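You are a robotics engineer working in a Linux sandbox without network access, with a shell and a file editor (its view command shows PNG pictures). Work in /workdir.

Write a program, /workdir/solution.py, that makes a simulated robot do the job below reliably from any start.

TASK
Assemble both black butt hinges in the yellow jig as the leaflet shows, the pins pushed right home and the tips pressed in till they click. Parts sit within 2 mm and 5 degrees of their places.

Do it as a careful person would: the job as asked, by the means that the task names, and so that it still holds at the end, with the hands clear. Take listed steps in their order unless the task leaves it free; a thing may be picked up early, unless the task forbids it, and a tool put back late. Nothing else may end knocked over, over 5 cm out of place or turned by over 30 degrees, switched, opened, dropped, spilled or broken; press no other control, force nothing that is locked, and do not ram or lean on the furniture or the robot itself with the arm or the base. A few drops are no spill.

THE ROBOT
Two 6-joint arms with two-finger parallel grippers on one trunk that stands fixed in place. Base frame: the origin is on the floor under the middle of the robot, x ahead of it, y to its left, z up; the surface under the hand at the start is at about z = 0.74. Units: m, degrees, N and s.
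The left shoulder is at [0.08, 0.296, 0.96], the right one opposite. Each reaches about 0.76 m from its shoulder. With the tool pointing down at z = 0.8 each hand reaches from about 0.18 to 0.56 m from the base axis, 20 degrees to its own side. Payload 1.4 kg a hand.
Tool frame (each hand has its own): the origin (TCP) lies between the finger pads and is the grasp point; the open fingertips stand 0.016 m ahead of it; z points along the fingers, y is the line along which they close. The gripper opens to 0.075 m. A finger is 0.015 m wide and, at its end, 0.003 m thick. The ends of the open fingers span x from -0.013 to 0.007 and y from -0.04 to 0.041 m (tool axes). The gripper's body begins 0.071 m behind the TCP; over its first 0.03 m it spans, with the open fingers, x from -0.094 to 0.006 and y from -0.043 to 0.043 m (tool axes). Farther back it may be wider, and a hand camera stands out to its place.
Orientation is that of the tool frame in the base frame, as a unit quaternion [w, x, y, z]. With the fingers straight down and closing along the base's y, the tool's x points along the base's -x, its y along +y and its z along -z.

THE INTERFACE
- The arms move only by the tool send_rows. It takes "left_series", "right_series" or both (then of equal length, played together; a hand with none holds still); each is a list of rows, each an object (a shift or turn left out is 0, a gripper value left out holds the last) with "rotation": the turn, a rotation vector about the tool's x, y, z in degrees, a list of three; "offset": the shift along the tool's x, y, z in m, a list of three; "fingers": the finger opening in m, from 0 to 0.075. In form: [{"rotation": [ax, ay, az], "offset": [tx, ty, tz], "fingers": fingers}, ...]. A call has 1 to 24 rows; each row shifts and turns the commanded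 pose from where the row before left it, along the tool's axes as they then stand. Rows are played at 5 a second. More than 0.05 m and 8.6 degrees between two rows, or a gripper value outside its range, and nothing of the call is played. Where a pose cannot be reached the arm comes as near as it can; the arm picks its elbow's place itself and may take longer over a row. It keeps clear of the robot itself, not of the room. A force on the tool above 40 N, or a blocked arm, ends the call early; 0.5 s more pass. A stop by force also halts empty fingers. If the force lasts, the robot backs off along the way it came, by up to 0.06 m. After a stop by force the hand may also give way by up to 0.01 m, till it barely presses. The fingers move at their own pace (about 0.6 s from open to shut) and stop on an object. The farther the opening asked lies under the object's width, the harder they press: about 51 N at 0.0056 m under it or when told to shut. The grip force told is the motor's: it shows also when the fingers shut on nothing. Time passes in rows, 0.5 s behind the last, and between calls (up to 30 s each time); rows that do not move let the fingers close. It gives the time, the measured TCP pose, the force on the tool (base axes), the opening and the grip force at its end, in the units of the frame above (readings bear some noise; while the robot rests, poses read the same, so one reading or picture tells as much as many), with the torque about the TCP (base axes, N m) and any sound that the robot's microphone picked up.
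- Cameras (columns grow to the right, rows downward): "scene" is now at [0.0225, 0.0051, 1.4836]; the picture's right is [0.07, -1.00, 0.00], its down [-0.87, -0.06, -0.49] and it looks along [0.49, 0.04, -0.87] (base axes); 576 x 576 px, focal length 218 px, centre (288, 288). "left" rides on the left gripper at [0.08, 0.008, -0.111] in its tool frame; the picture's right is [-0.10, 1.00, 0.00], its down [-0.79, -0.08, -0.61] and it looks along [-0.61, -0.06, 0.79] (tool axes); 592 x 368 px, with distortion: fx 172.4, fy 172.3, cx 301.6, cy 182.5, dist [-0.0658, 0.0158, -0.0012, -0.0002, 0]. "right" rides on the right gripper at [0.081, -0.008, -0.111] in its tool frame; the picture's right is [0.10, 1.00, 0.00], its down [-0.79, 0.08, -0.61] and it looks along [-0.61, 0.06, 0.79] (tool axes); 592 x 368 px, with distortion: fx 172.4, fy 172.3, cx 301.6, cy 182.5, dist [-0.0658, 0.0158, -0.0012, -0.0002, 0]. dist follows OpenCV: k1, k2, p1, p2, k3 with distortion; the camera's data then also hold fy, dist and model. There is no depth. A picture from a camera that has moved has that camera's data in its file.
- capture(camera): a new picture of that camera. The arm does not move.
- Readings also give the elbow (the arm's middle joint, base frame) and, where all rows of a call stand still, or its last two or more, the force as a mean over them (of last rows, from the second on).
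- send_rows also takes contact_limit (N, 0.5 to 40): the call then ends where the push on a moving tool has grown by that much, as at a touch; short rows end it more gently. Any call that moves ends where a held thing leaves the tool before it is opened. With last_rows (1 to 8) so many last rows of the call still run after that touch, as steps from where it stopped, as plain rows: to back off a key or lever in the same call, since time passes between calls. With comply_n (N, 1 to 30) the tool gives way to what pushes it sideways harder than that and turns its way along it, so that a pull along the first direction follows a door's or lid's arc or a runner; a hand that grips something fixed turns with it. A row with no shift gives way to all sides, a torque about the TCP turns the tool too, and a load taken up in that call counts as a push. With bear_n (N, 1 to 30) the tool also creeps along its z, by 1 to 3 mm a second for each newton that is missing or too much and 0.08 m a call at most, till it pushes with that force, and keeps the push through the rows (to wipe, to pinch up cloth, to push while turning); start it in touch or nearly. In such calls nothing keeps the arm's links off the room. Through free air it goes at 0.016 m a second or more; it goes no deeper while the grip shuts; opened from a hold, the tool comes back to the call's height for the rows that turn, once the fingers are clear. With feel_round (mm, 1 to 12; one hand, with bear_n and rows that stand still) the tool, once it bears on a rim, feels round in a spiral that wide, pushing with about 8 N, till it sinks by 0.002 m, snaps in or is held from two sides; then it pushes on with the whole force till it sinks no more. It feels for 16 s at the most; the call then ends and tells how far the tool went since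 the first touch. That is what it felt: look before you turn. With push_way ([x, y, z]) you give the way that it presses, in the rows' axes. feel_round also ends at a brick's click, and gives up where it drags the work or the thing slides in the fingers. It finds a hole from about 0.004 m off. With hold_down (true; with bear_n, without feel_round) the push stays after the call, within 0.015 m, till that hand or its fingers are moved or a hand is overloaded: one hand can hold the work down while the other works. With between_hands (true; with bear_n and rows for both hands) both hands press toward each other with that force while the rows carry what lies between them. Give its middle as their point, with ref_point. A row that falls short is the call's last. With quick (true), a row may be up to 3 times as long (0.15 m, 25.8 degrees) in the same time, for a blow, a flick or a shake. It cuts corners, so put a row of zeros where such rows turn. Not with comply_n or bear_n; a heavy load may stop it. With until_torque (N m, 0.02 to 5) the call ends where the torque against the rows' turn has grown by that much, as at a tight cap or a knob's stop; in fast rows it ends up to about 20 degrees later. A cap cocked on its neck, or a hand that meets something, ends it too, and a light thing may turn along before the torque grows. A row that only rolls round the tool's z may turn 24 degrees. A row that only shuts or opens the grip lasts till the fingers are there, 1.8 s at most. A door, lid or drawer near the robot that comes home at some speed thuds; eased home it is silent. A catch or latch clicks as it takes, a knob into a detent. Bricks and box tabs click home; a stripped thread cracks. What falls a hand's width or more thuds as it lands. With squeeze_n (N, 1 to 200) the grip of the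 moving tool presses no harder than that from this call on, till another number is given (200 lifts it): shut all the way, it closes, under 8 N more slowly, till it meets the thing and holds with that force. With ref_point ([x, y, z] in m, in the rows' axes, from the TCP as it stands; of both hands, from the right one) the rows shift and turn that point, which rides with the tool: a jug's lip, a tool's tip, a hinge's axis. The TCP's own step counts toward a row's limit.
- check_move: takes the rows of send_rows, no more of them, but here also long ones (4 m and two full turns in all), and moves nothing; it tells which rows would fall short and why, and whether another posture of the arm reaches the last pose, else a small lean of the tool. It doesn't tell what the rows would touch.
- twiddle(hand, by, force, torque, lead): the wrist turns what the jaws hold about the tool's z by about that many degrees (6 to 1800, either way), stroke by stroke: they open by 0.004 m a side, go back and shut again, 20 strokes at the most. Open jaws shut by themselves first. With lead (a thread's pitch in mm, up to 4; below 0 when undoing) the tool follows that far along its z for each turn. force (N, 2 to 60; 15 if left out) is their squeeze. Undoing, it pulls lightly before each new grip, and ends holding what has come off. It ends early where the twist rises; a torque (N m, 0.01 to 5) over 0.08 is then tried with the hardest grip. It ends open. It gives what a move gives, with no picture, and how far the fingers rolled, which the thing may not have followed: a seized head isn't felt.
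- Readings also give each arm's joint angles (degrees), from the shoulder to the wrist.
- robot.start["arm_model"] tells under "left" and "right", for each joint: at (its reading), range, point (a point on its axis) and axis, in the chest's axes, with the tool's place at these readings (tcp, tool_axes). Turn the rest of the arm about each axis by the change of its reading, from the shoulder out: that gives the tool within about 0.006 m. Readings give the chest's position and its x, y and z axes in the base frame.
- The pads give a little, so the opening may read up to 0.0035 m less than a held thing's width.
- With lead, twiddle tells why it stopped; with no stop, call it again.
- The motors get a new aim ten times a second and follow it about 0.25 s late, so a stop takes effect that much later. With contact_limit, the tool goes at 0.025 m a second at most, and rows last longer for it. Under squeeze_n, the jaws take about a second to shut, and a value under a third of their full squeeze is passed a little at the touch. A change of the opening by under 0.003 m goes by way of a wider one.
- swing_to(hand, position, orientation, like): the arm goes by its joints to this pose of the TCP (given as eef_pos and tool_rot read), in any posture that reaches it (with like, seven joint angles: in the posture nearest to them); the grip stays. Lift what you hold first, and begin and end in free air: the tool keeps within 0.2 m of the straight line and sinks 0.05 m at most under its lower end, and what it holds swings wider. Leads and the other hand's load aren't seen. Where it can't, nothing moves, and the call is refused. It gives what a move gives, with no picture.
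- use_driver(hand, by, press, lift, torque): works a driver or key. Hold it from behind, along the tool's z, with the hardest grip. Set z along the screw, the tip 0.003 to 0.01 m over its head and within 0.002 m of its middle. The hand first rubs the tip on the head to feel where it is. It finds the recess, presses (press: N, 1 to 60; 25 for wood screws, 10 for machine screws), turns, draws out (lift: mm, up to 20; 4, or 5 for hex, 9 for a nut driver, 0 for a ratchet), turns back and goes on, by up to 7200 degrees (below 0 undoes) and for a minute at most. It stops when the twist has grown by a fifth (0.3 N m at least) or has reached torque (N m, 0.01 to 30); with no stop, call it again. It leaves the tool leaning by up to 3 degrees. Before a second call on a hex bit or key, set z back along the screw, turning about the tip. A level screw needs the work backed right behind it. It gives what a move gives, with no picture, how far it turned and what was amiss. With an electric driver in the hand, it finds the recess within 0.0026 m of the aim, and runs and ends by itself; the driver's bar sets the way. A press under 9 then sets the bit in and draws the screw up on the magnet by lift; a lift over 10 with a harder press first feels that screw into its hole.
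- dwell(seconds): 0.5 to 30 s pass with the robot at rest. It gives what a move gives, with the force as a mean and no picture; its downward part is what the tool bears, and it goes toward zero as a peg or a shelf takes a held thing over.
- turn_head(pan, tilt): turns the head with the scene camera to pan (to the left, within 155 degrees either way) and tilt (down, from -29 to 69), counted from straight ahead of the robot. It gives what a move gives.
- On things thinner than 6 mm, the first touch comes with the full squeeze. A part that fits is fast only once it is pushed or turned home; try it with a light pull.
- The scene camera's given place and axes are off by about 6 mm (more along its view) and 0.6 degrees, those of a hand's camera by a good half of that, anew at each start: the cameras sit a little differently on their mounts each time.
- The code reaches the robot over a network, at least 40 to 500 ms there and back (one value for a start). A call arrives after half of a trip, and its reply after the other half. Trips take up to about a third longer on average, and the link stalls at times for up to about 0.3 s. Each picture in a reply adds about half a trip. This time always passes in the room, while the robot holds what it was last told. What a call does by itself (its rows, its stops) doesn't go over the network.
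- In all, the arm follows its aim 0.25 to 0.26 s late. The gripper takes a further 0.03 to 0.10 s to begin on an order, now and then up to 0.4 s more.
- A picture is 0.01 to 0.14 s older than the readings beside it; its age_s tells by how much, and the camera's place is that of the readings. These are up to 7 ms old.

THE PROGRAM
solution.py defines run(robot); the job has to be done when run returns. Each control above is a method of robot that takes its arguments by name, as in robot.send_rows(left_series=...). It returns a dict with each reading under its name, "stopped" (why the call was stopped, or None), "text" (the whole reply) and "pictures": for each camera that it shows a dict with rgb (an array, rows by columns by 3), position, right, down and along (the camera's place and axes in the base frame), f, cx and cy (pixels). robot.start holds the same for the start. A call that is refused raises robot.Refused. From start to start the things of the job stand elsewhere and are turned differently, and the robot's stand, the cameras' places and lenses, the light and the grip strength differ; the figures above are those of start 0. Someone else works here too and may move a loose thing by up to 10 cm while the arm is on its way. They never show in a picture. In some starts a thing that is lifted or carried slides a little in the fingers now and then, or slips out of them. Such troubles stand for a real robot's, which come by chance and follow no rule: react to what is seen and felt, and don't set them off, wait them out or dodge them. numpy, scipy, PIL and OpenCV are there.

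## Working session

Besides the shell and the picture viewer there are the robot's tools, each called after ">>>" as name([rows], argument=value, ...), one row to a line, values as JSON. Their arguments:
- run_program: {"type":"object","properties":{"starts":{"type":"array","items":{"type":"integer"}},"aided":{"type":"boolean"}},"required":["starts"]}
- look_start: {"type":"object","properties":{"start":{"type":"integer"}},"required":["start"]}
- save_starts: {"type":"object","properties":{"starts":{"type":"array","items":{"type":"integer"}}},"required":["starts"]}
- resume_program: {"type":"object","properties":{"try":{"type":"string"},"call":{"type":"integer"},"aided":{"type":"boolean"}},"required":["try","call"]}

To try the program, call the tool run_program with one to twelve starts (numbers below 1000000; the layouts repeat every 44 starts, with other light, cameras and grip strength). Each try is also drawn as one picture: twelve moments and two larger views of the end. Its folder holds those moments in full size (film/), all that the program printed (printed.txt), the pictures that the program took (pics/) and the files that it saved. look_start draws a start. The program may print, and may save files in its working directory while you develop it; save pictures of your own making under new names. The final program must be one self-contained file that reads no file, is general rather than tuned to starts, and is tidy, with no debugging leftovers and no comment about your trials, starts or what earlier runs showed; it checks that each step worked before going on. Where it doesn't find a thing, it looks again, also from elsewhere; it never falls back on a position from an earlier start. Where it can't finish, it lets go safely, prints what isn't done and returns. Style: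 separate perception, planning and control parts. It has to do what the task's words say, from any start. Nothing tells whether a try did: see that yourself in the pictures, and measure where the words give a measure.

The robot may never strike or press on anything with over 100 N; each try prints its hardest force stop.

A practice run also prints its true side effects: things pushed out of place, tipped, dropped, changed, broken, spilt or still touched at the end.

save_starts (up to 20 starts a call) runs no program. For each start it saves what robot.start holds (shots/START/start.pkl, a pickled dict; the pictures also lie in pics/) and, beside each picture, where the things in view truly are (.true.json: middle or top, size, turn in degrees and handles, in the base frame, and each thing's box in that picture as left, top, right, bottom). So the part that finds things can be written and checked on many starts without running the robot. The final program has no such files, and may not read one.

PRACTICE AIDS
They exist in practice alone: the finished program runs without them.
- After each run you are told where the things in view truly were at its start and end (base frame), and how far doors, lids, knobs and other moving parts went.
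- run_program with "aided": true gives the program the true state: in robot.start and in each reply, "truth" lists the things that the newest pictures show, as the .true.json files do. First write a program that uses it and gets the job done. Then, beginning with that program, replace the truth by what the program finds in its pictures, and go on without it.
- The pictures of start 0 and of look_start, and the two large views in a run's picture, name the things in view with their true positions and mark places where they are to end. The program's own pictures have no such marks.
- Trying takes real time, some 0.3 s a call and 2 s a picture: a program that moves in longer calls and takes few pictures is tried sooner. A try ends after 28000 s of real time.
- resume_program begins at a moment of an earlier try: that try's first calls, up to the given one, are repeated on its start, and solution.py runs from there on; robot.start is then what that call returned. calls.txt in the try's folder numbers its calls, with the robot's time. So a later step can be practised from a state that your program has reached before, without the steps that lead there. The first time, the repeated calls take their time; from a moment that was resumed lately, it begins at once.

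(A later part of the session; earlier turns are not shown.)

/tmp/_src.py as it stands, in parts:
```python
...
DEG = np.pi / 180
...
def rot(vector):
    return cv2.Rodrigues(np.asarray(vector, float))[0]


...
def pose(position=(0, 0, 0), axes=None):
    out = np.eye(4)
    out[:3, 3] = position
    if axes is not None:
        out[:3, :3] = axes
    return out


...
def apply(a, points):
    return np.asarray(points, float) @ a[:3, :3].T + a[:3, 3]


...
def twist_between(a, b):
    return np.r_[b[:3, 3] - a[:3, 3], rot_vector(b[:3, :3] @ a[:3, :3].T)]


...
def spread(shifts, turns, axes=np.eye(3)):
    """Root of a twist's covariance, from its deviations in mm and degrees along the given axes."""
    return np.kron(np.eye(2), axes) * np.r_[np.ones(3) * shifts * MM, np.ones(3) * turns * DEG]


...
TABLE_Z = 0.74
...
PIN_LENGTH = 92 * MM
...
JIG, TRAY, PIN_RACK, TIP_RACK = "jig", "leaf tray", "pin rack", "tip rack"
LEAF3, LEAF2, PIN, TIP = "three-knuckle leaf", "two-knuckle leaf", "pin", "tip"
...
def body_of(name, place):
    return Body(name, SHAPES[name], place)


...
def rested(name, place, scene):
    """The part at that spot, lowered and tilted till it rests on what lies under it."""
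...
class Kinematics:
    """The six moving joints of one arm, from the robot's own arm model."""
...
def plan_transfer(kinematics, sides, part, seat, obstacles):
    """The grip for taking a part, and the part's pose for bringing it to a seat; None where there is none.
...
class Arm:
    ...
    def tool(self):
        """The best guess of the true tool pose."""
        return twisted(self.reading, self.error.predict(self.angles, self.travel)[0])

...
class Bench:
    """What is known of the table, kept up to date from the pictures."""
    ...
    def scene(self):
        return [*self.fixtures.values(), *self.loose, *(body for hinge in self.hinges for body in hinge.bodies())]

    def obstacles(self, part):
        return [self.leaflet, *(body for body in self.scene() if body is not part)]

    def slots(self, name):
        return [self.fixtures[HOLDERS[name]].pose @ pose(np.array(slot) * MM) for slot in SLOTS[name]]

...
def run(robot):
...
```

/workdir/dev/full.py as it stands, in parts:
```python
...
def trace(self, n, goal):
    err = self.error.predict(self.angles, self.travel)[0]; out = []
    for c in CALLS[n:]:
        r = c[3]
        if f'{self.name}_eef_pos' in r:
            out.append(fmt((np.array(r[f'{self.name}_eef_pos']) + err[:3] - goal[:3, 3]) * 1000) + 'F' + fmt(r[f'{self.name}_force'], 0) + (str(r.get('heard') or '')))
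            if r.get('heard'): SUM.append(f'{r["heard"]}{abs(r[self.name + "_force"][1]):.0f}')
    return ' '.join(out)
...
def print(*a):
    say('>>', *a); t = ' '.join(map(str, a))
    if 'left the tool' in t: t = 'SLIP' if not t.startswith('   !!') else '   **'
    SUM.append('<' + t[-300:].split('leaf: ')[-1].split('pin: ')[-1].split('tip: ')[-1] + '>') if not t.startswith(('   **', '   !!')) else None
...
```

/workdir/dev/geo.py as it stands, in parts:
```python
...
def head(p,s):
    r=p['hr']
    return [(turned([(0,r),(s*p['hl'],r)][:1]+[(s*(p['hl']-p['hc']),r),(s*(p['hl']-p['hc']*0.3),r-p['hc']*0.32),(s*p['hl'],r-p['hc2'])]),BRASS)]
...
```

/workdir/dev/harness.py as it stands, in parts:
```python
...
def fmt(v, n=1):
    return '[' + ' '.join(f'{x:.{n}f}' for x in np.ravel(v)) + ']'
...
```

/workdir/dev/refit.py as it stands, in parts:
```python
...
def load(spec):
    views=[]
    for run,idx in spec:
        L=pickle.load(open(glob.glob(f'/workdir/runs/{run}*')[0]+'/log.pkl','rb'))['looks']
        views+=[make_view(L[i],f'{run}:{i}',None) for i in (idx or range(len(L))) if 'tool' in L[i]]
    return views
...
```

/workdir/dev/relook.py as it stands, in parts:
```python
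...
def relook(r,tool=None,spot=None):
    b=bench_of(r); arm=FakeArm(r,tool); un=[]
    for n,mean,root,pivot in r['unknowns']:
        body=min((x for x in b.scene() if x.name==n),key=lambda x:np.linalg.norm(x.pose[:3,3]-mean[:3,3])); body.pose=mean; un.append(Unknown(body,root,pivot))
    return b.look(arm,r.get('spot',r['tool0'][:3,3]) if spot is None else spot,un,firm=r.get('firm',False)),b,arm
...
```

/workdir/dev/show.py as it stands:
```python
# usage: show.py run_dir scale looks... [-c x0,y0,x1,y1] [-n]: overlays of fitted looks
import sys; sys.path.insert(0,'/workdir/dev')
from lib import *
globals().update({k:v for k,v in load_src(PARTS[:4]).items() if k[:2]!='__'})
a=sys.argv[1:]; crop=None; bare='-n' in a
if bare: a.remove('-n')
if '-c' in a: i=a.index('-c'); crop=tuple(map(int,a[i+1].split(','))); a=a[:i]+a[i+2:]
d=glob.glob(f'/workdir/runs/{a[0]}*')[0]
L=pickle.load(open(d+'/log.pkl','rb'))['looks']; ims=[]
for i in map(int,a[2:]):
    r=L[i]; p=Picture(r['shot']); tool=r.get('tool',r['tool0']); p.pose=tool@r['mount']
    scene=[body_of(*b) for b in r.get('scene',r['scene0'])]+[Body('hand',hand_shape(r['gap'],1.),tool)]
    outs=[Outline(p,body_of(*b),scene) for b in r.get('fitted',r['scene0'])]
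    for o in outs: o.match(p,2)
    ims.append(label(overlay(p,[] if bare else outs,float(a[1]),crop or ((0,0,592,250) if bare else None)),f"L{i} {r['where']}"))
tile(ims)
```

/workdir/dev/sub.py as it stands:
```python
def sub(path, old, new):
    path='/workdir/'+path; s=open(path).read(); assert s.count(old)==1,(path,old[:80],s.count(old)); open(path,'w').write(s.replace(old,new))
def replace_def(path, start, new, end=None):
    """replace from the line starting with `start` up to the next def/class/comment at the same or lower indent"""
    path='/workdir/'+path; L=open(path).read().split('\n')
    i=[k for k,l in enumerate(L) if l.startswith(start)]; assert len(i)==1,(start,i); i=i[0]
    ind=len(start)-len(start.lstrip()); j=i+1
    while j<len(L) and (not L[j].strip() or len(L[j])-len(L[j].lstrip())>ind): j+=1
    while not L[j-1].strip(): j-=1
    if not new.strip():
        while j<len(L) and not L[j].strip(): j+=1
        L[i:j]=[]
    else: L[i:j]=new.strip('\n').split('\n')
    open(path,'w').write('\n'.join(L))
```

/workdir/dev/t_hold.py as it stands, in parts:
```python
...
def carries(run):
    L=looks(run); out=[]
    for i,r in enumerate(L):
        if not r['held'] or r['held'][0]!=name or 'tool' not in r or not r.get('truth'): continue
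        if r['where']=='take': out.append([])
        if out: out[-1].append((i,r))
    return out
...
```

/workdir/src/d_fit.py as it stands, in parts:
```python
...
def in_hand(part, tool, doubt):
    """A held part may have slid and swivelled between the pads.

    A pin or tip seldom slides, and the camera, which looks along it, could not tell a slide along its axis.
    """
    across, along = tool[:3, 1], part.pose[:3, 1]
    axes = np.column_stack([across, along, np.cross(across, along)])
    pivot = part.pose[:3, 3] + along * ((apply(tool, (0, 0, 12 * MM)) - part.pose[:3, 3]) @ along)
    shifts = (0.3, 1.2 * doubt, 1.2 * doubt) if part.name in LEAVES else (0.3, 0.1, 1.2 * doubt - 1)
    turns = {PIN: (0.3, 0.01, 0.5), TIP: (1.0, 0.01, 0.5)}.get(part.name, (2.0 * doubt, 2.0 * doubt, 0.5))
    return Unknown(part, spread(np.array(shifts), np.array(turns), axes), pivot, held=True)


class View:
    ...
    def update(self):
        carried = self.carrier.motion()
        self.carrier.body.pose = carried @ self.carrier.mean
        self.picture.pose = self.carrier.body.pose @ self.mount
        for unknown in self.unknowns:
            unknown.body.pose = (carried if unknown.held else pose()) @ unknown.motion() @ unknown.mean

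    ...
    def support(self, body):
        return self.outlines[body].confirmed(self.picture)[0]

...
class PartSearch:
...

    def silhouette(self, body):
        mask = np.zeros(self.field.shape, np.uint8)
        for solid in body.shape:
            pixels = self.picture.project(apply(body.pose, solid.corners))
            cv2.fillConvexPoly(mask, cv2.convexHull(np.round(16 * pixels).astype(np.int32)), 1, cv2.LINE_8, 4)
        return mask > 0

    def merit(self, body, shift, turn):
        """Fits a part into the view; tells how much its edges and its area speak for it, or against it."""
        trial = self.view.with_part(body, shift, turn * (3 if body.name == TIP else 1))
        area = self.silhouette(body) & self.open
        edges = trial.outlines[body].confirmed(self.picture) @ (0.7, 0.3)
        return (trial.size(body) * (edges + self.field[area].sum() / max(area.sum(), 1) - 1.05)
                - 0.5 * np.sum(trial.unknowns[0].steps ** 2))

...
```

```bash
cd /workdir && cat > dev/t_point6.py <<'E'
import sys; sys.path.insert(0,'/workdir/dev')
from t_hold import *
from multiprocessing import Pool
def one(run):
    out=[]
    for c in carries(run):
        h0=c[0][1]['held'][1]
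        for i,r in c[:2]:
            r=dict(r); r['held']=(name,h0); r['firm']=False
            view,b,arm=relook(r); tool=view.carrier.body.pose; d=twist_between(tool@h0,arm.held.pose)
            out.append((run[9:]+':'+str(i),r['where'][0],d[2]*1000,view.support(arm.held),np.sqrt(np.sum(view.carrier.root**2)/np.trace(r['cov']+spread(0.7,0.4)**2)),view.support(b.fixtures[JIG]) if b.fixtures[JIG] in view.outlines else 0,apply(tool@arm.hold,PIN_LENGTH*Y)[0]*1000-apply(tool@h0,PIN_LENGTH*Y)[0]*1000))
    return out
with Pool(2) as p: R=sum(p.map(one,sorted(os.path.basename(d) for a in sys.argv[2:] for d in glob.glob(f'/workdir/runs/{a}*'))),[])
for w in 'ta':
    v=[r for r in R if r[1]==w]; print(w,len(v),'dz',fmt(np.percentile([r[2] for r in v],[5,50,95])),'dx',fmt(np.percentile([r[6] for r in v],[5,50,95])),[f'{r[0]} dz{r[2]:.1f} s{r[3]:.2f} d{r[4]:.1f}' for r in v if abs(r[2])>1.2])
E
python3 dev/t_point6.py pin 020 025 027 028;python3 dev/t_point6.py tip 025 027 028
```

```text
t 68 dz [-0.1 0.1 1.1] dx [-0.8 0.1 0.7] ['314:22 dz2.0 s0.62 d2.0', '322:64 dz1.4 s0.80 d2.0']
a 64 dz [-0.8 0.1 1.3] dx [-0.7 0.0 0.7] ['104:23 dz1.3 s0.84 d2.0', '104:63 dz1.2 s0.61 d2.0', '207:25 dz-1.6 s0.40 d3.5', '211:64 dz1.4 s0.68 d2.0', '312:24 dz-2.7 s0.21 d3.5', '320:66 dz1.4 s0.68 d2.0', '322:65 dz1.8 s0.66 d2.0', '323:23 dz1.2 s0.45 d2.0', '323:102 dz1.3 s0.72 d2.0']
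t 59 dz [-0.1 0.1 1.1] dx [-0.0 -0.0 0.0] ['209:77 dz1.2 s0.72 d2.0']
a 58 dz [-0.1 0.1 1.0] dx [-0.1 -0.0 0.0] []
```

```bash
cd /workdir && python3 - <<'E'
import sys; sys.path.insert(0,'dev')
from sub import *
sub('src/d_fit.py','(0.3, 0.1, 1.2 * doubt - 1)','(0.3, 0.1, 3 if doubt > 2 else 0.2)')
E
python3 dev/t_point5.py pin 020 025 027 028; sed -n 65,90p runs/028_start315/notes.txt | cut -c1-250; python3 dev/show.py 028_start315 1.2 38 40 -n -c 0,0,592,368
```

```text
frozen 229 mean [-0.05 0.20 0.61 -0.50] sd [0.68 1.35 1.11 0.93] max [3.7 4.9 6.0 2.9] ['104:26 2.1', '110:87 2.6', '211:67 2.4', '315:32 4.8', '315:33 5.1', '315:34 6.0', '315:35 4.9', '323:24 3.1', '323:25 3.0', '323:26 3.6', '323:27 3.0', '323:29 3.4']
new 229 mean [0.07 0.19 -0.03 -0.67] sd [0.72 1.35 0.91 1.09] max [3.4 4.9 2.7 3.2] ['39:112 2.2', '110:87 2.4', '17:103 2.1', '9:52 -2.7', '315:34 2.3', '317:27 -2.1']
old 229 mean [-0.06 -0.48 0.41 -0.37] sd [0.79 1.81 2.43 1.70] max [3.4 9.5 10.5 7.6] ['0:74 -4.8', '39:110 5.6', '39:111 6.9', '39:112 7.3', '39:114 6.3', '39:115 6.9', '39:117 5.8', '39:118 6.3', '110:34 -3.3', '110:39 -5.1', '110:41 -2.5', '110:87 -4.3']
=== pin c218 t=312.8
L38 c222 survey r surprise[1.3 -3.5 -1.9 0.1 0.3 -0.2] sup 0.66/584 0.4s
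L39 c224 survey r surprise[1.5 -1.3 -1.6 -0.3 0.6 -0.0] sup 0.64/623 0.4s
   see pin [602.4 -84.6 747.2] yaw -167.7 tilt 4.5 False  TRUE[46 -104 10] err[8.0 -34.9 -4.1] tilt94 z[0.737, 0.762] 3.8s
   plan (s10 l-16>40) [-1] grip [3.4 -10.0 11.8] strain 6.9 0.0 3.0s
>> far hinge, pin: a pose is out of the right arm's reach
=== pin c226 t=331.3
L40 c229 survey r surprise[3.0 -0.1 -1.1 -0.6 1.0 -0.2] sup 0.67/834 0.3s
L41 c231 survey r surprise[1.6 -2.4 1.4 -0.2 0.0 -0.2] sup 0.65/593 0.3s
   see pin [603.5 -84.0 747.9] yaw 11.1 tilt 3.6 False  TRUE[46 -104 10] err[2.6 -0.4 -1.0] tilt94 z[0.737, 0.762] 2.3s
   no plan [-1]
   no plan [-1, 1]
>> pin: no grip reaches the one at [ 0.603 -0.084  0.748]
L42 c234 survey r surprise[0.0 0.1 -0.5 -0.2 0.0 -0.1] sup 0.70/778 0.4s
L43 c236 survey r surprise[-1.2 0.2 0.3 -0.3 -0.3 -0.0] sup 0.64/598 0.5s
   see pin [590.4 -48.6 761.3] yaw -165.3 tilt 20.1 False  TRUE[46 -104 10] err[-2.9 2.4 5.3] tilt94 z[0.737, 0.762] 3.9s
   plan (s25 l-16>28) [-1] grip [3.4 -11.0 12.0] strain 10.0 0.3 3.4s
>> far hinge, pin: a pose is out of the right arm's reach
=== pin c238 t=367.9
L44 c240 survey r surprise[-1.1 2.3 1.4 -0.1 0.1 0.4] sup 0.64/456 0.4s
L45 c242 survey r surprise[1.5 0.2 0.7 -0.2 0.2 0.2] sup 0.68/439 0.3s
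   see pin [603.6 -83.9 745.6] yaw 12.1 tilt 4.0 False  TRUE[46 -104 10] err[2.4 -0.4 -3.2] tilt94 z[0.737, 0.762] 3.4s
   no plan [-1]
   no plan [-1, 1]
>> pin: no grip reaches the one at [ 0.604 -0.084  0.746]
L46 c245 survey r surprise[-0.5 -1.8 -1.1 -0.2 -0.1 -0.2] sup 0.73/772 0.4s
```

View /tmp/a.png

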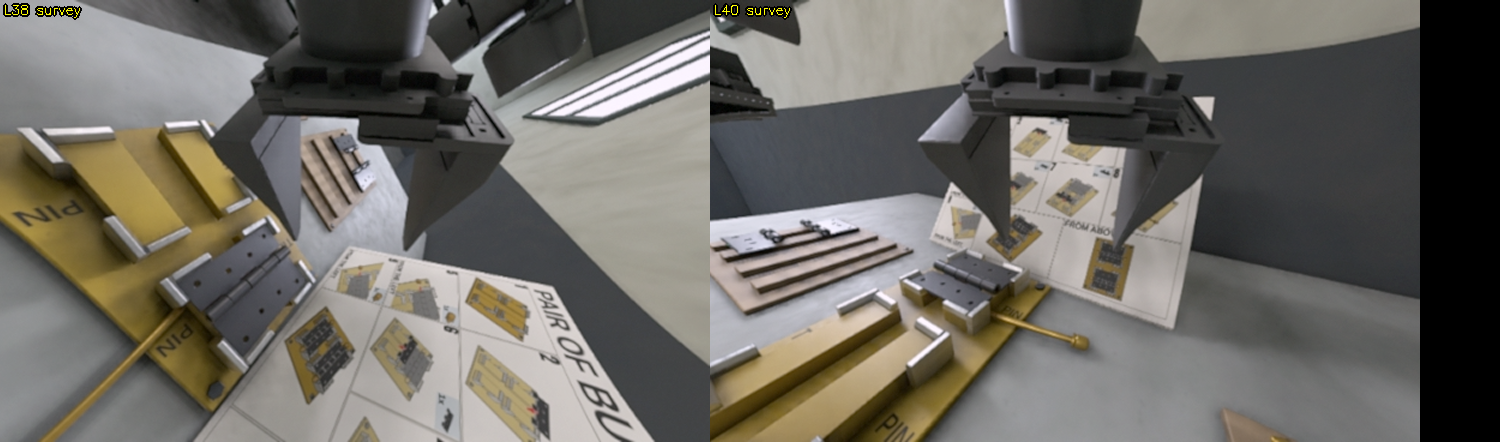

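```bash
cd /workdir && python3 - <<'E'
import sys; sys.path.insert(0,'dev')
from sub import *
sub('src/d_fit.py','''    def silhouette(self, body):
        mask = np.zeros(self.field.shape, np.uint8)
        for solid in body.shape:
''','''    def silhouette(self, body, pieces=None):
        mask = np.zeros(self.field.shape, np.uint8)
        for solid in body.shape[:pieces]:
''')
sub('src/d_fit.py','''        area = self.silhouette(body) & self.open
''','''        area, head = self.silhouette(body) & self.open, self.silhouette(body, 1)
        if body.name == PIN and self.field[head].sum() <= 0.3 * head.sum():
            return -1       # without its head, a pin could lie either way round
''')
E
cat > dev/t_reach.py <<'E'
import sys; sys.path.insert(0,'/workdir/dev')
from relook import *
from multiprocessing import Pool
st=pickle.loads(list(pickle.load(open(glob.glob('/workdir/runs/028_start315*')[0]+'/log.pkl','rb'))['states'].values())[0]); KIN={}
for nm,x in zip((1,-1),st['arms']): KIN[nm]=Kinematics.__new__(Kinematics); KIN[nm].__dict__.update(x['kin']); KIN[nm].wrist_error=np.zeros(3)
b=Bench({n:body_of(n,p) for n,p in st['fixtures'].items()})
name={'pin':PIN,'tip':TIP}[sys.argv[1]]; side=-1 if name==PIN else 1
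def one(a):
    x,y,yaw=a; part=rested(name,pose((x,y,TABLE_Z+0.01),rot(yaw*DEG*Z)),b.scene()); seat=b.hinges[0].place@pose(side*0.05*Y)
    if plan_transfer(KIN[side],[side],part,seat,b.obstacles(part)): return 'D'
    return 's' if plan_transfer(KIN[side],[side,-side],part,b.slots(name)[0],b.obstacles(part)) else '.'
ys=(-0.2,-0.14) if name==PIN else (0.145,0.19)
xs=(0.52,0.55,0.58,0.61,0.64) if name==PIN else (0.38,0.41,0.44)
with Pool(2) as p:
    for y in ys:
        for x in xs: print(x,y,''.join(p.map(one,[(x,y,yaw) for yaw in ((-30,-15,0,15,30) if name==PIN else range(0,360,45))])))
E
time python3 dev/t_reach.py pin; python3 dev/t_reach.py tip
```

```text
0.52 -0.2 DDDDD
0.55 -0.2 DDDDD
0.58 -0.2 DDDDD
0.61 -0.2 DDDDD
0.64 -0.2 DD..s
0.52 -0.14 DDDDD
0.55 -0.14 DDDDD
0.58 -0.14 DDDDD
0.61 -0.14 DDD.D
0.64 -0.14 DD...
0.38 0.145 DDDDDssD
0.41 0.145 DDDDDssD
0.44 0.145 DDDDDssD
0.38 0.19 DDDDDssD
0.41 0.19 DDDDDssD
0.44 0.19 DDDDDssD
real	1m12.110s
user	2m1.924s
sys	0m0.123s
```

```bash
cd /workdir && ls && ls src dev runs | head -120 && wc -l src/*.py
```

```text
dev
pics
runs
shots
solution.py
src
start0
dev:
allfit.pkl
build.py
calls.py
fing.pkl
fingfit.py
fingfit2.py
fric.py
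fric2.py
full.py
geo.py
grid.py
harness.py
heads.py
kin.py
lib.py
logm.py
mont.py
nt.sh
old
refit.py
relook.py
show.py
st.sh
stack.py
stats.py
sub.py
t_check.py
t_ends.py
t_first.py
t_fix.py
t_fix2.py
t_fix3.py
t_gap.py
t_hand.py
t_heads.py
t_hold.py
t_hold2.py
t_holes.py
t_holes2.py
t_point.py
t_point2.py
t_point3.py
t_point4.py
t_point5.py
t_point6.py
t_re.py
t_reach.py
t_survey.py
t_survey2.py
t_view.py
x1.py
x10.py
x2.py
x3.py
x4.py
x5.py
x6.py
x7.py
x8.py
x9.py

runs:
002_start1
005_start0
006_start0
007_start34
008_start0
009_start13
010_start0
011_start0
012_start0
013_start0
014_start0
015_start0
016_start0
017_start0
017_start1
018_start0
018_start1
019_start0
020_start0
020_start17
020_start39
021_start25
022_start17
022_start25
023_start25
024_start100
024_start101
024_start102
024_start103
024_start104
024_start105
024_start106
024_start107
024_start108
024_start109
024_start110
024_start111
025_start104
025_start110
025_start17
025_start37
025_start39
025_start9
026_start17
027_start200
027_start201
027_start202
027_start203
027_start204
027_start205
027_start206
027_start207
027_start208
027_start209
027_start210
027_start211
028_start312
   90 src/a_base.py
  248 src/b_shapes.py
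  169 src/c_vision.py
  393 src/d_fit.py
  235 src/e_plan.py
  171 src/f_control.py
  546 src/g_job.py
 1852 total
```

```bash
cd /workdir && cat src/a_base.py src/b_shapes.py src/c_vision.py
```

```text
"""Assembles two butt hinges in their jig: for each nest two leaves, then the pin, then the tip.

The parts of this file, in order:
  geometry    rigid motions, and the shapes of the jig, the holders, the parts and the hand
  perception  the shapes are searched for in the pictures, and their edges fitted to them
  planning    the arm's kinematics and errors, and the choice of grips and viewpoints
  control     the moves of one arm
  the job     the steps of the leaflet, each with its check
"""
import copy
import itertools

import cv2
import numpy as np
from scipy.linalg import eigvalsh
from scipy.ndimage import binary_dilation, gaussian_filter1d, zoom
from scipy.optimize import linprog
from scipy.spatial import ConvexHull
from scipy.spatial.transform import Rotation

MM = 0.001
DEG = np.pi / 180
X, Y, Z = np.eye(3)


class Trouble(Exception):
    """A step did not go as planned."""


class Blocked(Trouble):
    """The arm stopped because it could not follow its command."""


# ======================================================================================
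# Geometry: rigid motions (4 x 4 matrices; a twist is a shift followed by a rotation vector)
# ======================================================================================

def unit(v):
    v = np.asarray(v, float)
    return v / np.maximum(np.linalg.norm(v, axis=-1, keepdims=True), 1e-12)


def rot(vector):
    return cv2.Rodrigues(np.asarray(vector, float))[0]


def rot_vector(matrix):
    return Rotation.from_matrix(matrix).as_rotvec()


def pose(position=(0, 0, 0), axes=None):
    out = np.eye(4)
    out[:3, 3] = position
    if axes is not None:
        out[:3, :3] = axes
    return out


def inverse(a):
    return pose(-a[:3, :3].T @ a[:3, 3], a[:3, :3].T)


def apply(a, points):
    return np.asarray(points, float) @ a[:3, :3].T + a[:3, 3]


def shifted(a, shift):
    return pose(a[:3, 3] + shift, a[:3, :3])


def twisted(a, twist):
    """The pose shifted, and turned about its own origin, along the outer axes."""
    return pose(a[:3, 3] + twist[:3], rot(twist[3:]) @ a[:3, :3])


def turned_about(a, point, vector):
    return pose(point, rot(vector)) @ shifted(a, -np.asarray(point))


def twist_between(a, b):
    return np.r_[b[:3, 3] - a[:3, 3], rot_vector(b[:3, :3] @ a[:3, :3].T)]


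def heading(a):
    return np.arctan2(a[1, 0], a[0, 0])


def spread(shifts, turns, axes=np.eye(3)):
    """Root of a twist's covariance, from its deviations in mm and degrees along the given axes."""
    return np.kron(np.eye(2), axes) * np.r_[np.ones(3) * shifts * MM, np.ones(3) * turns * DEG]


# ======================================================================================
# Geometry: the shapes, made of convex pieces (sizes in mm; a hinge's axis runs along y)
# ======================================================================================

TABLE_Z = 0.74
TABLE, YELLOW, SHADED, MIRRORED, STEEL, BLACK, WOOD, BRASS, HIDDEN = range(9)

KNUCKLE_RADIUS = 6.5 * MM
KNUCKLE_PITCH = 20.25 * MM
HINGE_HALF_LENGTH = 50 * MM
PLATE_THICKNESS = 3 * MM
HEAD_LENGTH = 16.5 * MM
PIN_LENGTH = 92 * MM
STEM_LENGTH = 6.5 * MM
NESTS = np.array([(55, 0, 30.5), (-65, 0, 30.5)]) * MM      # hinge axes in the jig, far nest first

# A finger's outline as its camera sees it, in tool axes; y counts outward from the gap.
FINGER_OUTLINE = np.array([(-36.9, 1.25, -20), (-6.3, -0.25, 13.85), (5.15, 0.15, 15.8), (5.9, 2.75, 16),
                           (6.15, 7.6, -11.7), (6.55, 22.35, -48)]) * MM


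class Solid:
    """A convex piece of a body, in one paint."""

    def __init__(self, corners, paint):
        self.corners, self.paint = np.asarray(corners, float) * MM, paint
        hull = ConvexHull(self.corners)
        keys = np.round(hull.equations * [1, 1, 1, 10], 4) + 0.0
        _, first, face = np.unique(keys, axis=0, return_index=True, return_inverse=True)
        face = face.ravel()
        self.planes, self.volume = hull.equations[first], hull.volume
        edges = np.array([(*np.delete(hull.simplices[i], k), face[i], face[j])
                          for i, around in enumerate(hull.neighbors) for k, j in enumerate(around)
                          if face[i] < face[j]])
        self.ends, self.faces = edges[:, :2], edges[:, 2:]
        self.centre = (self.corners.min(0) + self.corners.max(0)) / 2
        self.radius = np.linalg.norm(self.corners - self.centre, axis=1).max()

    def hit(self, eyes, rays):
        """Which rays meet the solid, how far from their eyes, and the normals of the faces met."""
        to_centre = self.centre - eyes
        along = np.sum(rays * to_centre, axis=1)
        near = np.flatnonzero((np.sum(to_centre ** 2, axis=1) - along ** 2 < self.radius ** 2)
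                              & (along > -self.radius))
        slope = rays[near] @ self.planes[:, :3].T
        slope[slope == 0] = 1e-12
        reach = -self.heights(eyes[near] if len(eyes) > 1 else eyes) / slope
        enter = np.where(slope < 0, reach, 0)
        met = enter.max(axis=1) < np.where(slope > 0, reach, np.inf).min(axis=1)
        return near[met], enter[met].max(axis=1), self.planes[enter[met].argmax(axis=1), :3]

    def heights(self, points):
        """How far the points lie outside each face."""
        return points @ self.planes[:, :3].T + self.planes[:, 3]


class Body:
    """A rigid thing and where it is thought to be."""

    def __init__(self, name, shape, place):
        self.name, self.shape, self.pose = name, shape, place

    def at(self, place):
        return Body(self.name, self.shape, place)

    def corners(self):
        return apply(self.pose, np.concatenate([solid.corners for solid in self.shape]))

    def centre(self):
        """The centre of mass."""
        return apply(self.pose, np.average([solid.centre for solid in self.shape], axis=0,
                                           weights=[solid.volume for solid in self.shape]))

    def distances(self, points):
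        """About how far the points lie from the body; below zero inside it."""
        own = apply(inverse(self.pose), points)
        return np.min([solid.heights(own).max(axis=1) for solid in self.shape], axis=0)


def cast(eyes, rays, bodies):
    """Depth, paint and normal of what each ray meets first; the table lies behind all."""
    eyes = np.atleast_2d(eyes)
    depth = np.where(rays[:, 2] < 0, (TABLE_Z - eyes[:, 2]) / np.minimum(rays[:, 2], -1e-9), np.inf)
    paint, normals = np.full(len(rays), TABLE), np.tile(Z, (len(rays), 1))
    for body in bodies:
        own_eyes, own_rays = apply(inverse(body.pose), eyes), rays @ body.pose[:3, :3]
        for solid in body.shape:
            met, reach, faces = solid.hit(own_eyes, own_rays)
            front = reach < depth[met]
            met = met[front]
            depth[met], paint[met], normals[met] = reach[front], solid.paint, faces[front] @ body.pose[:3, :3].T
    return depth, paint, normals


def render(eye, rays, bodies):
    """Depth and look along each ray: upright yellow faces lie in shade, and steel mirrors the yellow."""
    depth, paint, normals = cast(eye, rays, bodies)
    paint[(paint == YELLOW) & (normals[:, 2] < 0.5)] = SHADED
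    steel = np.flatnonzero((paint == STEEL) & (normals[:, 2] < 0.9))
    if len(steel):
        rays, normals = rays[steel], normals[steel]
        bounced = rays - 2 * normals * np.sum(rays * normals, axis=1, keepdims=True)
        beyond = cast(eye + rays * depth[steel, None] + 0.01 * MM * normals, bounced, bodies)[1]
        paint[steel[beyond == YELLOW]] = MIRRORED
    return depth, paint


def box(xs, ys, zs, paint):
    return Solid(list(itertools.product(xs, ys, zs)), paint)


def round_piece(profile, paint):
    """A piece turned about y, from (y, radius) pairs."""
    angles = (np.arange(20) + 0.5) * np.pi / 10
    return Solid([(1.006 * r * np.cos(a), y, 1.006 * r * np.sin(a)) for y, r in profile for a in angles], paint)


def bolt(x, y, radius, zs, sides):
    angles = np.arange(sides) * 2 * np.pi / sides
    return Solid([(x + radius * np.cos(a), y + radius * np.sin(a), z) for z in zs for a in angles], BLACK)


def board(half_x, half_y):
    """The wooden foot of a holder, screwed down at two corners."""
    return [box((-half_x, half_x), (-half_y, half_y), (0, 7.45), WOOD),
            *(bolt(s * (half_x - 7.5), -s * (half_y - 7.6), 4.4, (7.45, 8.45), 12) for s in (-1, 1))]


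def slab(middle, half, zs):
    """A yellow block with bevelled top edges."""
    return Solid([(*(middle + corner * (np.array(half) - inset)), z)
                  for corner in np.array([(1, 1), (1, -1), (-1, 1), (-1, -1)])
                  for inset, z in ((0, zs[0]), (0, zs[1] - 0.6), (0.6, zs[1]))], YELLOW)


def jig_shape():
    def wall(foot, top, flare):
        return [(0, foot), (0, top - 4.3), (flare, top), (7.3, top), (7.3, foot)]

    shape = [slab((0, 0), (119.9, 85.85), (1.6, 8))]
    shape += [bolt(x, y, 6.2, (8, 13), 6) for x in (-108.6, 108.6) for y in (-74.8, 74.8)]
    for middle, side in itertools.product((60.1, -59.9), (-1, 1)):
        shape.append(slab((middle, side * 33.7), (48.85, 16.2), (8, 24)))
        for end, inner in ((1, 16), (-1, 26.2)):
            shape.append(Solid([(middle + end * (41.7 + out), side * y, z)
                                for out, z in wall(24, 31, 2.35) for y in (18.9, 49.5)], STEEL))
            shape.append(Solid([(middle + end * x, side * (50.75 + out), z)
                                for out, z in wall(8, 32.15, 2.7) for x in (inner, 49)], STEEL))
    return shape


def tray_shape():
    return board(84.7, 134.5) + [box((-71.5, 66), (middle + side * 18.8, middle + side * 44.2), (7.45, 18), WOOD)
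                                 for middle in (-67, 67) for side in (-1, 1)]


def pin_rack_shape():
    return board(44.7, 65.7) + [box((x - 4, x + 4), (y - 4, y + 4), (7.45, 21.3), WOOD)
                                for x in (-24, 24) for y in (-30, 38)]


def tip_rack_shape():
    return board(21.6, 54.7) + [box((-4, 4), (y - 7, y + 7), (7.45, 17), WOOD) for y in (-28, 28)]


def leaf_shape(width, knuckles):
    """The plate, which runs to x = width, then the knuckles, then the webs that join them."""
    inner, spans = np.copysign(7.8, width), [(20.3 * k - 9.35, 20.3 * k + 9.35) for k in knuckles]
    return [box((inner, width), (-50, 50), (-6.5, -3.35), BLACK),
            *(round_piece([(y, 6.15) for y in span], BLACK) for span in spans),
            *(box((0, inner), span, (-6.5, -3.35), BLACK) for span in spans)]


def button_shape(way, length, taper):
    """A pin or a tip: its origin is at the shoulder, and its shank runs the given way along y."""
    return [round_piece([(0, 6.4), (-way * 12.4, 6.4), (-way * 15, 5.2), (-way * 16.2, 2.6)], BRASS),
            round_piece([(0, 2.8), (way * (length - taper), 2.8), (way * length, 1.3)], BRASS)]


def hand_shape(gap, margin=0.0):
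    """The fingers and the gripper's body, grown by a margin."""
    def section(z, back, inner, outer, side):
        return [(x, side * (gap / 2 / MM + y), z) for x in (back - 1.4 * margin, 6.1 + margin)
                for y in (inner - margin, outer + margin)]

    levels = [(16 + margin, -4.4, 0, 2.8), (-11.7, -29.4, 0.9, 7.6), (-66, -78, 2.5, 30)]
    fingers = [Solid(section(*low, side) + section(*high, side), HIDDEN)
               for side in (-1, 1) for low, high in zip(levels, levels[1:])]
    half = gap / 2 / MM + 30 + margin
    return fingers + [box((-100, 7 + margin), (-half, half), (-80, -65 + margin), HIDDEN),
                      box((-100, 10 + margin), (-37 - margin, 37 + margin), (-200, -72 + margin), HIDDEN)]


JIG, TRAY, PIN_RACK, TIP_RACK = "jig", "leaf tray", "pin rack", "tip rack"
LEAF3, LEAF2, PIN, TIP = "three-knuckle leaf", "two-knuckle leaf", "pin", "tip"
SHADE = "shade under the knuckles"
SHAPES = {JIG: jig_shape(), TRAY: tray_shape(), PIN_RACK: pin_rack_shape(), TIP_RACK: tip_rack_shape(),
          LEAF3: leaf_shape(46.2, (-2, 0, 2)), LEAF2: leaf_shape(-35.65, (-1, 1)),
          PIN: button_shape(1, 91.7, 5), TIP: button_shape(-1, 6, 2.3),
          SHADE: [box((-9, 9), (-50, 50), (-6.6, -6.3), HIDDEN)]}
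LEAVES = (LEAF3, LEAF2)

# The screw holes of a leaf, the two next to its knuckles first.
SCREW_HOLES = {name: np.array([(inner, 13.1, -4.3), (inner, -13.1, -4.3), (outer, 39.1, -4.3), (outer, -39.1, -4.3)]) * MM
               for name, inner, outer in ((LEAF3, 30.2, 37.1), (LEAF2, -19.8, -26.5))}

# Each kind of part has a holder, with two slots.
HOLDERS = {LEAF3: TRAY, LEAF2: TRAY, PIN: PIN_RACK, TIP: TIP_RACK}
SLOTS = {LEAF3: [(21.8, -67, 24.5), (21.8, 67, 24.5)], LEAF2: [(-25.5, -67, 24.5), (-25.5, 67, 24.5)],
         PIN: [(-24, -40, 24.3), (24, -40, 24.3)], TIP: [(0, -35, 23.3), (0, 21, 23.3)]}

# The space behind the jig, where the leaflet leans back; the hands keep out of it.
LEAFLET_SPACE = [Solid([(x, y, z) for z in (0, 270) for x in (125 + 0.3 * z, 450) for y in (-350, 350)], HIDDEN)]


def body_of(name, place):
    return Body(name, SHAPES[name], place)


def underside(name):
    """Points on which a part can rest, in its own axes."""
    corners = np.concatenate([solid.corners for solid in SHAPES[name]])
    low, high = corners.min(axis=0) + 0.3 * MM, corners.max(axis=0) - 0.3 * MM
    xs = np.linspace(low[0], high[0], 12) if name in LEAVES else [0]
    below = np.array([(x, y, -0.02) for x in xs for y in np.linspace(low[1], high[1], 30)])
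    depth = cast(below, np.tile(Z, (len(below), 1)), [body_of(name, pose())])[0]
    return (below + depth[:, None].clip(0, 1) * Z)[depth < 1]


UNDERSIDES = {name: underside(name) for name in HOLDERS}


def rested(name, place, scene):
    """The part at that spot, lowered and tilted till it rests on what lies under it."""
    body = body_of(name, place)
    roll = 0.25 if name in LEAVES else 0
    for _ in range(4):
        points, centre = apply(body.pose, UNDERSIDES[name]), body.centre()
        gaps = cast(points + 0.1 * Z, np.tile(-Z, (len(points), 1)), scene)[0] - 0.1
        axes = unit(body.pose[:3, :2].T * [1, 1, 0])
        rises = np.column_stack([np.ones(len(points)), *(np.cross(axis, points - centre)[:, 2] for axis in axes)])
        move = linprog([1, 0, 0], -rises, gaps, bounds=[(None, None), (-0.25, 0.25), (-roll, roll)]).x
        body.pose = shifted(turned_about(body.pose, centre, move[1:] @ axes), move[0] * Z)
        if np.abs(move[1:]).max() < 0.5 * DEG:
            break
    return body


# ======================================================================================
# Perception: pictures, and the edges of the known shapes in them
# ======================================================================================

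# Lightness and warmth of each paint, against the table's.
PAINT_LOOK = np.array([(0, 0), (0.03, 0.66), (-0.07, 0.73), (-0.02, 0.48), (0.04, 0.02), (-0.15, -0.03), (0, 0.33),
                       (0.06, 0.6), (0, 0)])
YELLOWNESS = (0.5, 0.5, -1)     # weights of red, green and blue


class Picture:
    """A picture with its lens; pose is the camera's place, first as read and then as fitted."""

    def __init__(self, shot):
        self.focal = np.array([shot["f"], shot.get("fy", shot["f"])], float)
        self.centre = np.array([shot["cx"], shot["cy"]], float) - 0.5
        self.dist = np.array(shot.get("dist", np.zeros(5)), float)
        axes = Rotation.from_matrix(np.column_stack([shot["right"], shot["down"], shot["along"]])).as_matrix()
        self.pose = pose(shot["position"], axes)
        self.rgb = balance(np.asarray(shot["rgb"], np.float32))
        self.size = np.array(self.rgb.shape[1::-1])
        self.look = appearance(cv2.GaussianBlur(self.rgb, (0, 0), 0.6))

    def project(self, points):
        local = (points - self.pose[:3, 3]) @ self.pose[:3, :3]
        flat = np.clip(local[..., :2] / np.maximum(local[..., 2:], 1e-3), -3, 3)
        x, y = flat[..., 0], flat[..., 1]
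        k1, k2, p1, p2, k3 = self.dist
        r2 = x * x + y * y
        radial = 1 + r2 * (k1 + r2 * (k2 + r2 * k3))
        bent = np.stack([x * radial + 2 * p1 * x * y + p2 * (r2 + 2 * x * x),
                         y * radial + 2 * p2 * x * y + p1 * (r2 + 2 * y * y)], -1)
        return bent * self.focal + self.centre

    def rays(self, pixels):
        flat = (np.asarray(pixels, float).reshape(-1, 1, 2) - self.centre) / self.focal
        if len(flat):
            flat = cv2.undistortPointsIter(flat, np.eye(3), self.dist, None, None, (cv2.TERM_CRITERIA_COUNT, 12, 0))
        return unit(np.c_[flat[:, 0], np.ones(len(flat))]) @ self.pose[:3, :3].T

    def on_level(self, pixels, height):
        rays, eye = self.rays(pixels), self.pose[:3, 3]
        return eye + rays * ((height - eye[2]) / np.minimum(rays[:, 2], -1e-3))[:, None]

    def shows(self, pixels, margin=3):
        return np.all((pixels > margin) & (pixels < self.size - 1 - margin), axis=-1)


def balance(rgb):
    """Takes out the colour cast; most of what the cameras see is grey."""
    pixels = rgb[::4, ::4].reshape(-1, 3)
    pixels = pixels[(pixels.min(axis=1) > 35) & (pixels.max(axis=1) < 235)]
    tints = pixels / pixels.mean(axis=1, keepdims=True)
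    grey = tints[np.abs(tints - 1).max(axis=1, initial=0) < 0.2]
    return rgb / np.median(grey, axis=0) if len(grey) > 50 else rgb


def appearance(rgb):
    """Lightness and warmth (yellow against blue) of each pixel; warmth hardly changes in shadow."""
    warm = (0.65 * rgb[..., 0] + 0.35 * rgb[..., 1]) + 8
    return np.stack([0.25 * np.log(warm), 1 - (rgb[..., 2] + 8) / warm], -1).astype(np.float32)


def sample(image, pixels):
    pixels = pixels.astype(np.float32)
    return cv2.remap(image, pixels[..., 0], pixels[..., 1], cv2.INTER_CUBIC, borderMode=cv2.BORDER_REPLICATE)


def profiles(image, pixels, across, offsets):
    """The image along a short line across each edge point, smoothed a little along the edge."""
    spots = pixels[:, None] + across[:, None] * offsets[:, None]
    along = (across[:, ::-1] * [1, -1])[:, None]
    return sum(sample(image, spots + k * along) for k in (-1, 0, 1)) / 3


def edge_offsets(rgb, pixels, across):
    """How far across from each point the colour is halfway between the edge's two sides."""
    offsets = np.arange(-2.5, 2.6, 0.25)
    colours = profiles(rgb, pixels, across, offsets)
    colours = colours - 0.6 * colours.mean(axis=2, keepdims=True)
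    change = unit(colours[:, -4] - colours[:, 3])
    middles = offsets[1:] - 0.125
    slope = np.maximum(np.einsum("nkc,nc->nk", np.diff(colours, axis=1), change), 0)
    slope = slope ** 2 * np.exp(-0.5 * (middles / 2.0) ** 2) + 1e-9
    return slope @ middles / slope.sum(axis=1)


def edge_slopes(picture, points, across, pivot):
    """Pixels that edge points move across their edges, for a twist about a pivot."""
    pixels = picture.project(points)
    by_shift = np.stack([np.sum((picture.project(points + 1e-5 * axis) - pixels) * across, axis=1)
                         for axis in np.eye(3)], 1) / 1e-5
    return np.c_[by_shift, np.cross(points - pivot, by_shift)]


class Outline:
    """Points on those edges of a body where the picture should change from one paint to another."""

    def __init__(self, picture, body, scene, spacing=3.0):
        eye = picture.pose[:3, 3]
        own_eye = apply(inverse(body.pose), eye)
        segments = []
        for solid in body.shape:
            front = (solid.heights(own_eye) > 0)[solid.faces]
            shown = front.any(axis=1) if solid.paint in (YELLOW, STEEL) else front[:, 0] != front[:, 1]
            segments.append(solid.corners[solid.ends[shown]])
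        segments = np.concatenate(segments)
        ends = picture.project(apply(body.pose, segments))
        length = np.minimum(np.linalg.norm(ends[:, 1] - ends[:, 0], axis=1), 600)
        count = np.maximum(np.round(length / spacing), 1).astype(int)
        which = np.repeat(np.arange(len(count)), count)
        share = (np.arange(len(which)) - np.repeat(np.cumsum(count) - count, count) + 0.5) / count[which]
        run = segments[which, 1] - segments[which, 0]
        points = segments[which, 0] + share[:, None] * run
        placed = apply(body.pose, points)
        pixels = picture.project(placed)
        along = unit(picture.project(apply(body.pose, points + 1e-4 * unit(run))) - pixels)
        across = along[:, ::-1] * [1, -1]
        keep = np.flatnonzero(picture.shows(pixels) & ((placed - eye) @ picture.pose[:3, 2] > 0.02))

        sides = pixels[keep, None] + across[keep, None] * np.array([-1.5, -0.3, 0.3, 1.5])[:, None]
        depth, paint = render(eye, picture.rays(sides), scene)
        depth, paint = depth.reshape(-1, 4), paint.reshape(-1, 4)
        step = PAINT_LOOK[paint[:, 2]] - PAINT_LOOK[paint[:, 1]]
        good = ((depth[:, 1:3].max(axis=1) > np.linalg.norm(placed[keep] - eye, axis=1) - 2.5 * MM)
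                & (paint[:, 0] == paint[:, 1]) & (paint[:, 2] == paint[:, 3])
                & (np.linalg.norm(step, axis=1) > 0.05) & np.all(paint != HIDDEN, axis=1))
        keep = keep[good]
        self.body, self.points, self.across = body, points[keep], across[keep]
        self.step, self.paints = step[good], paint[good, 1:3]
        self.weight = np.minimum(length / count / spacing, 1)[which][keep]

    def pixels(self, picture):
        return picture.project(apply(self.body.pose, self.points))

    def response(self, picture, reach):
        """How well the picture steps in the expected way, at half pixels across each edge point."""
        offsets = np.arange(-reach - 1, reach + 1.1, 0.5)
        look = profiles(picture.look, self.pixels(picture), self.across, offsets)
        slope = np.einsum("nkc,nc->nk", look[:, 4:] - look[:, :-4], self.step)
        return offsets[2:-2], slope / np.sum(self.step ** 2, axis=1, keepdims=True)

    def match(self, picture, reach):
        """Finds the edge next to each point; sets where it lies and how clear it is."""
        self.found = self.pixels(picture)
        self.clear = np.zeros(len(self.points))
        if not len(self.points):
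            return
        offsets, response = self.response(picture, reach)
        middle = response[:, 1:-1]
        peaks = np.where((middle >= response[:, :-2]) & (middle > response[:, 2:]), middle, 0)
        best = np.argmax(np.minimum(peaks, 0.6) * np.exp(-0.5 * (offsets[1:-1] / reach) ** 2), axis=1)
        self.clear = np.clip((peaks[np.arange(len(best)), best] - 0.08) / 0.25, 0, 1)
        found = self.found + self.across * offsets[1:-1][best, None]
        self.found = found + self.across * edge_offsets(picture.rgb, found, self.across)[:, None]

    def misses(self, picture):
        return np.sum((self.found - self.pixels(picture)) * self.across, axis=1)

    def gradient(self, picture, pivot):
        return edge_slopes(picture, apply(self.body.pose, self.points), self.across, pivot)

    def confirmed(self, picture):
        """The share of the outline that the picture confirms, in the directions in which it is least and most."""
        good = self.clear * (np.abs(self.misses(picture)) < 1.0)
        weighted = self.across.T * self.weight
        return eigvalsh((weighted * good) @ self.across + 0.4 * np.eye(2), weighted @ self.across + np.eye(2))
```

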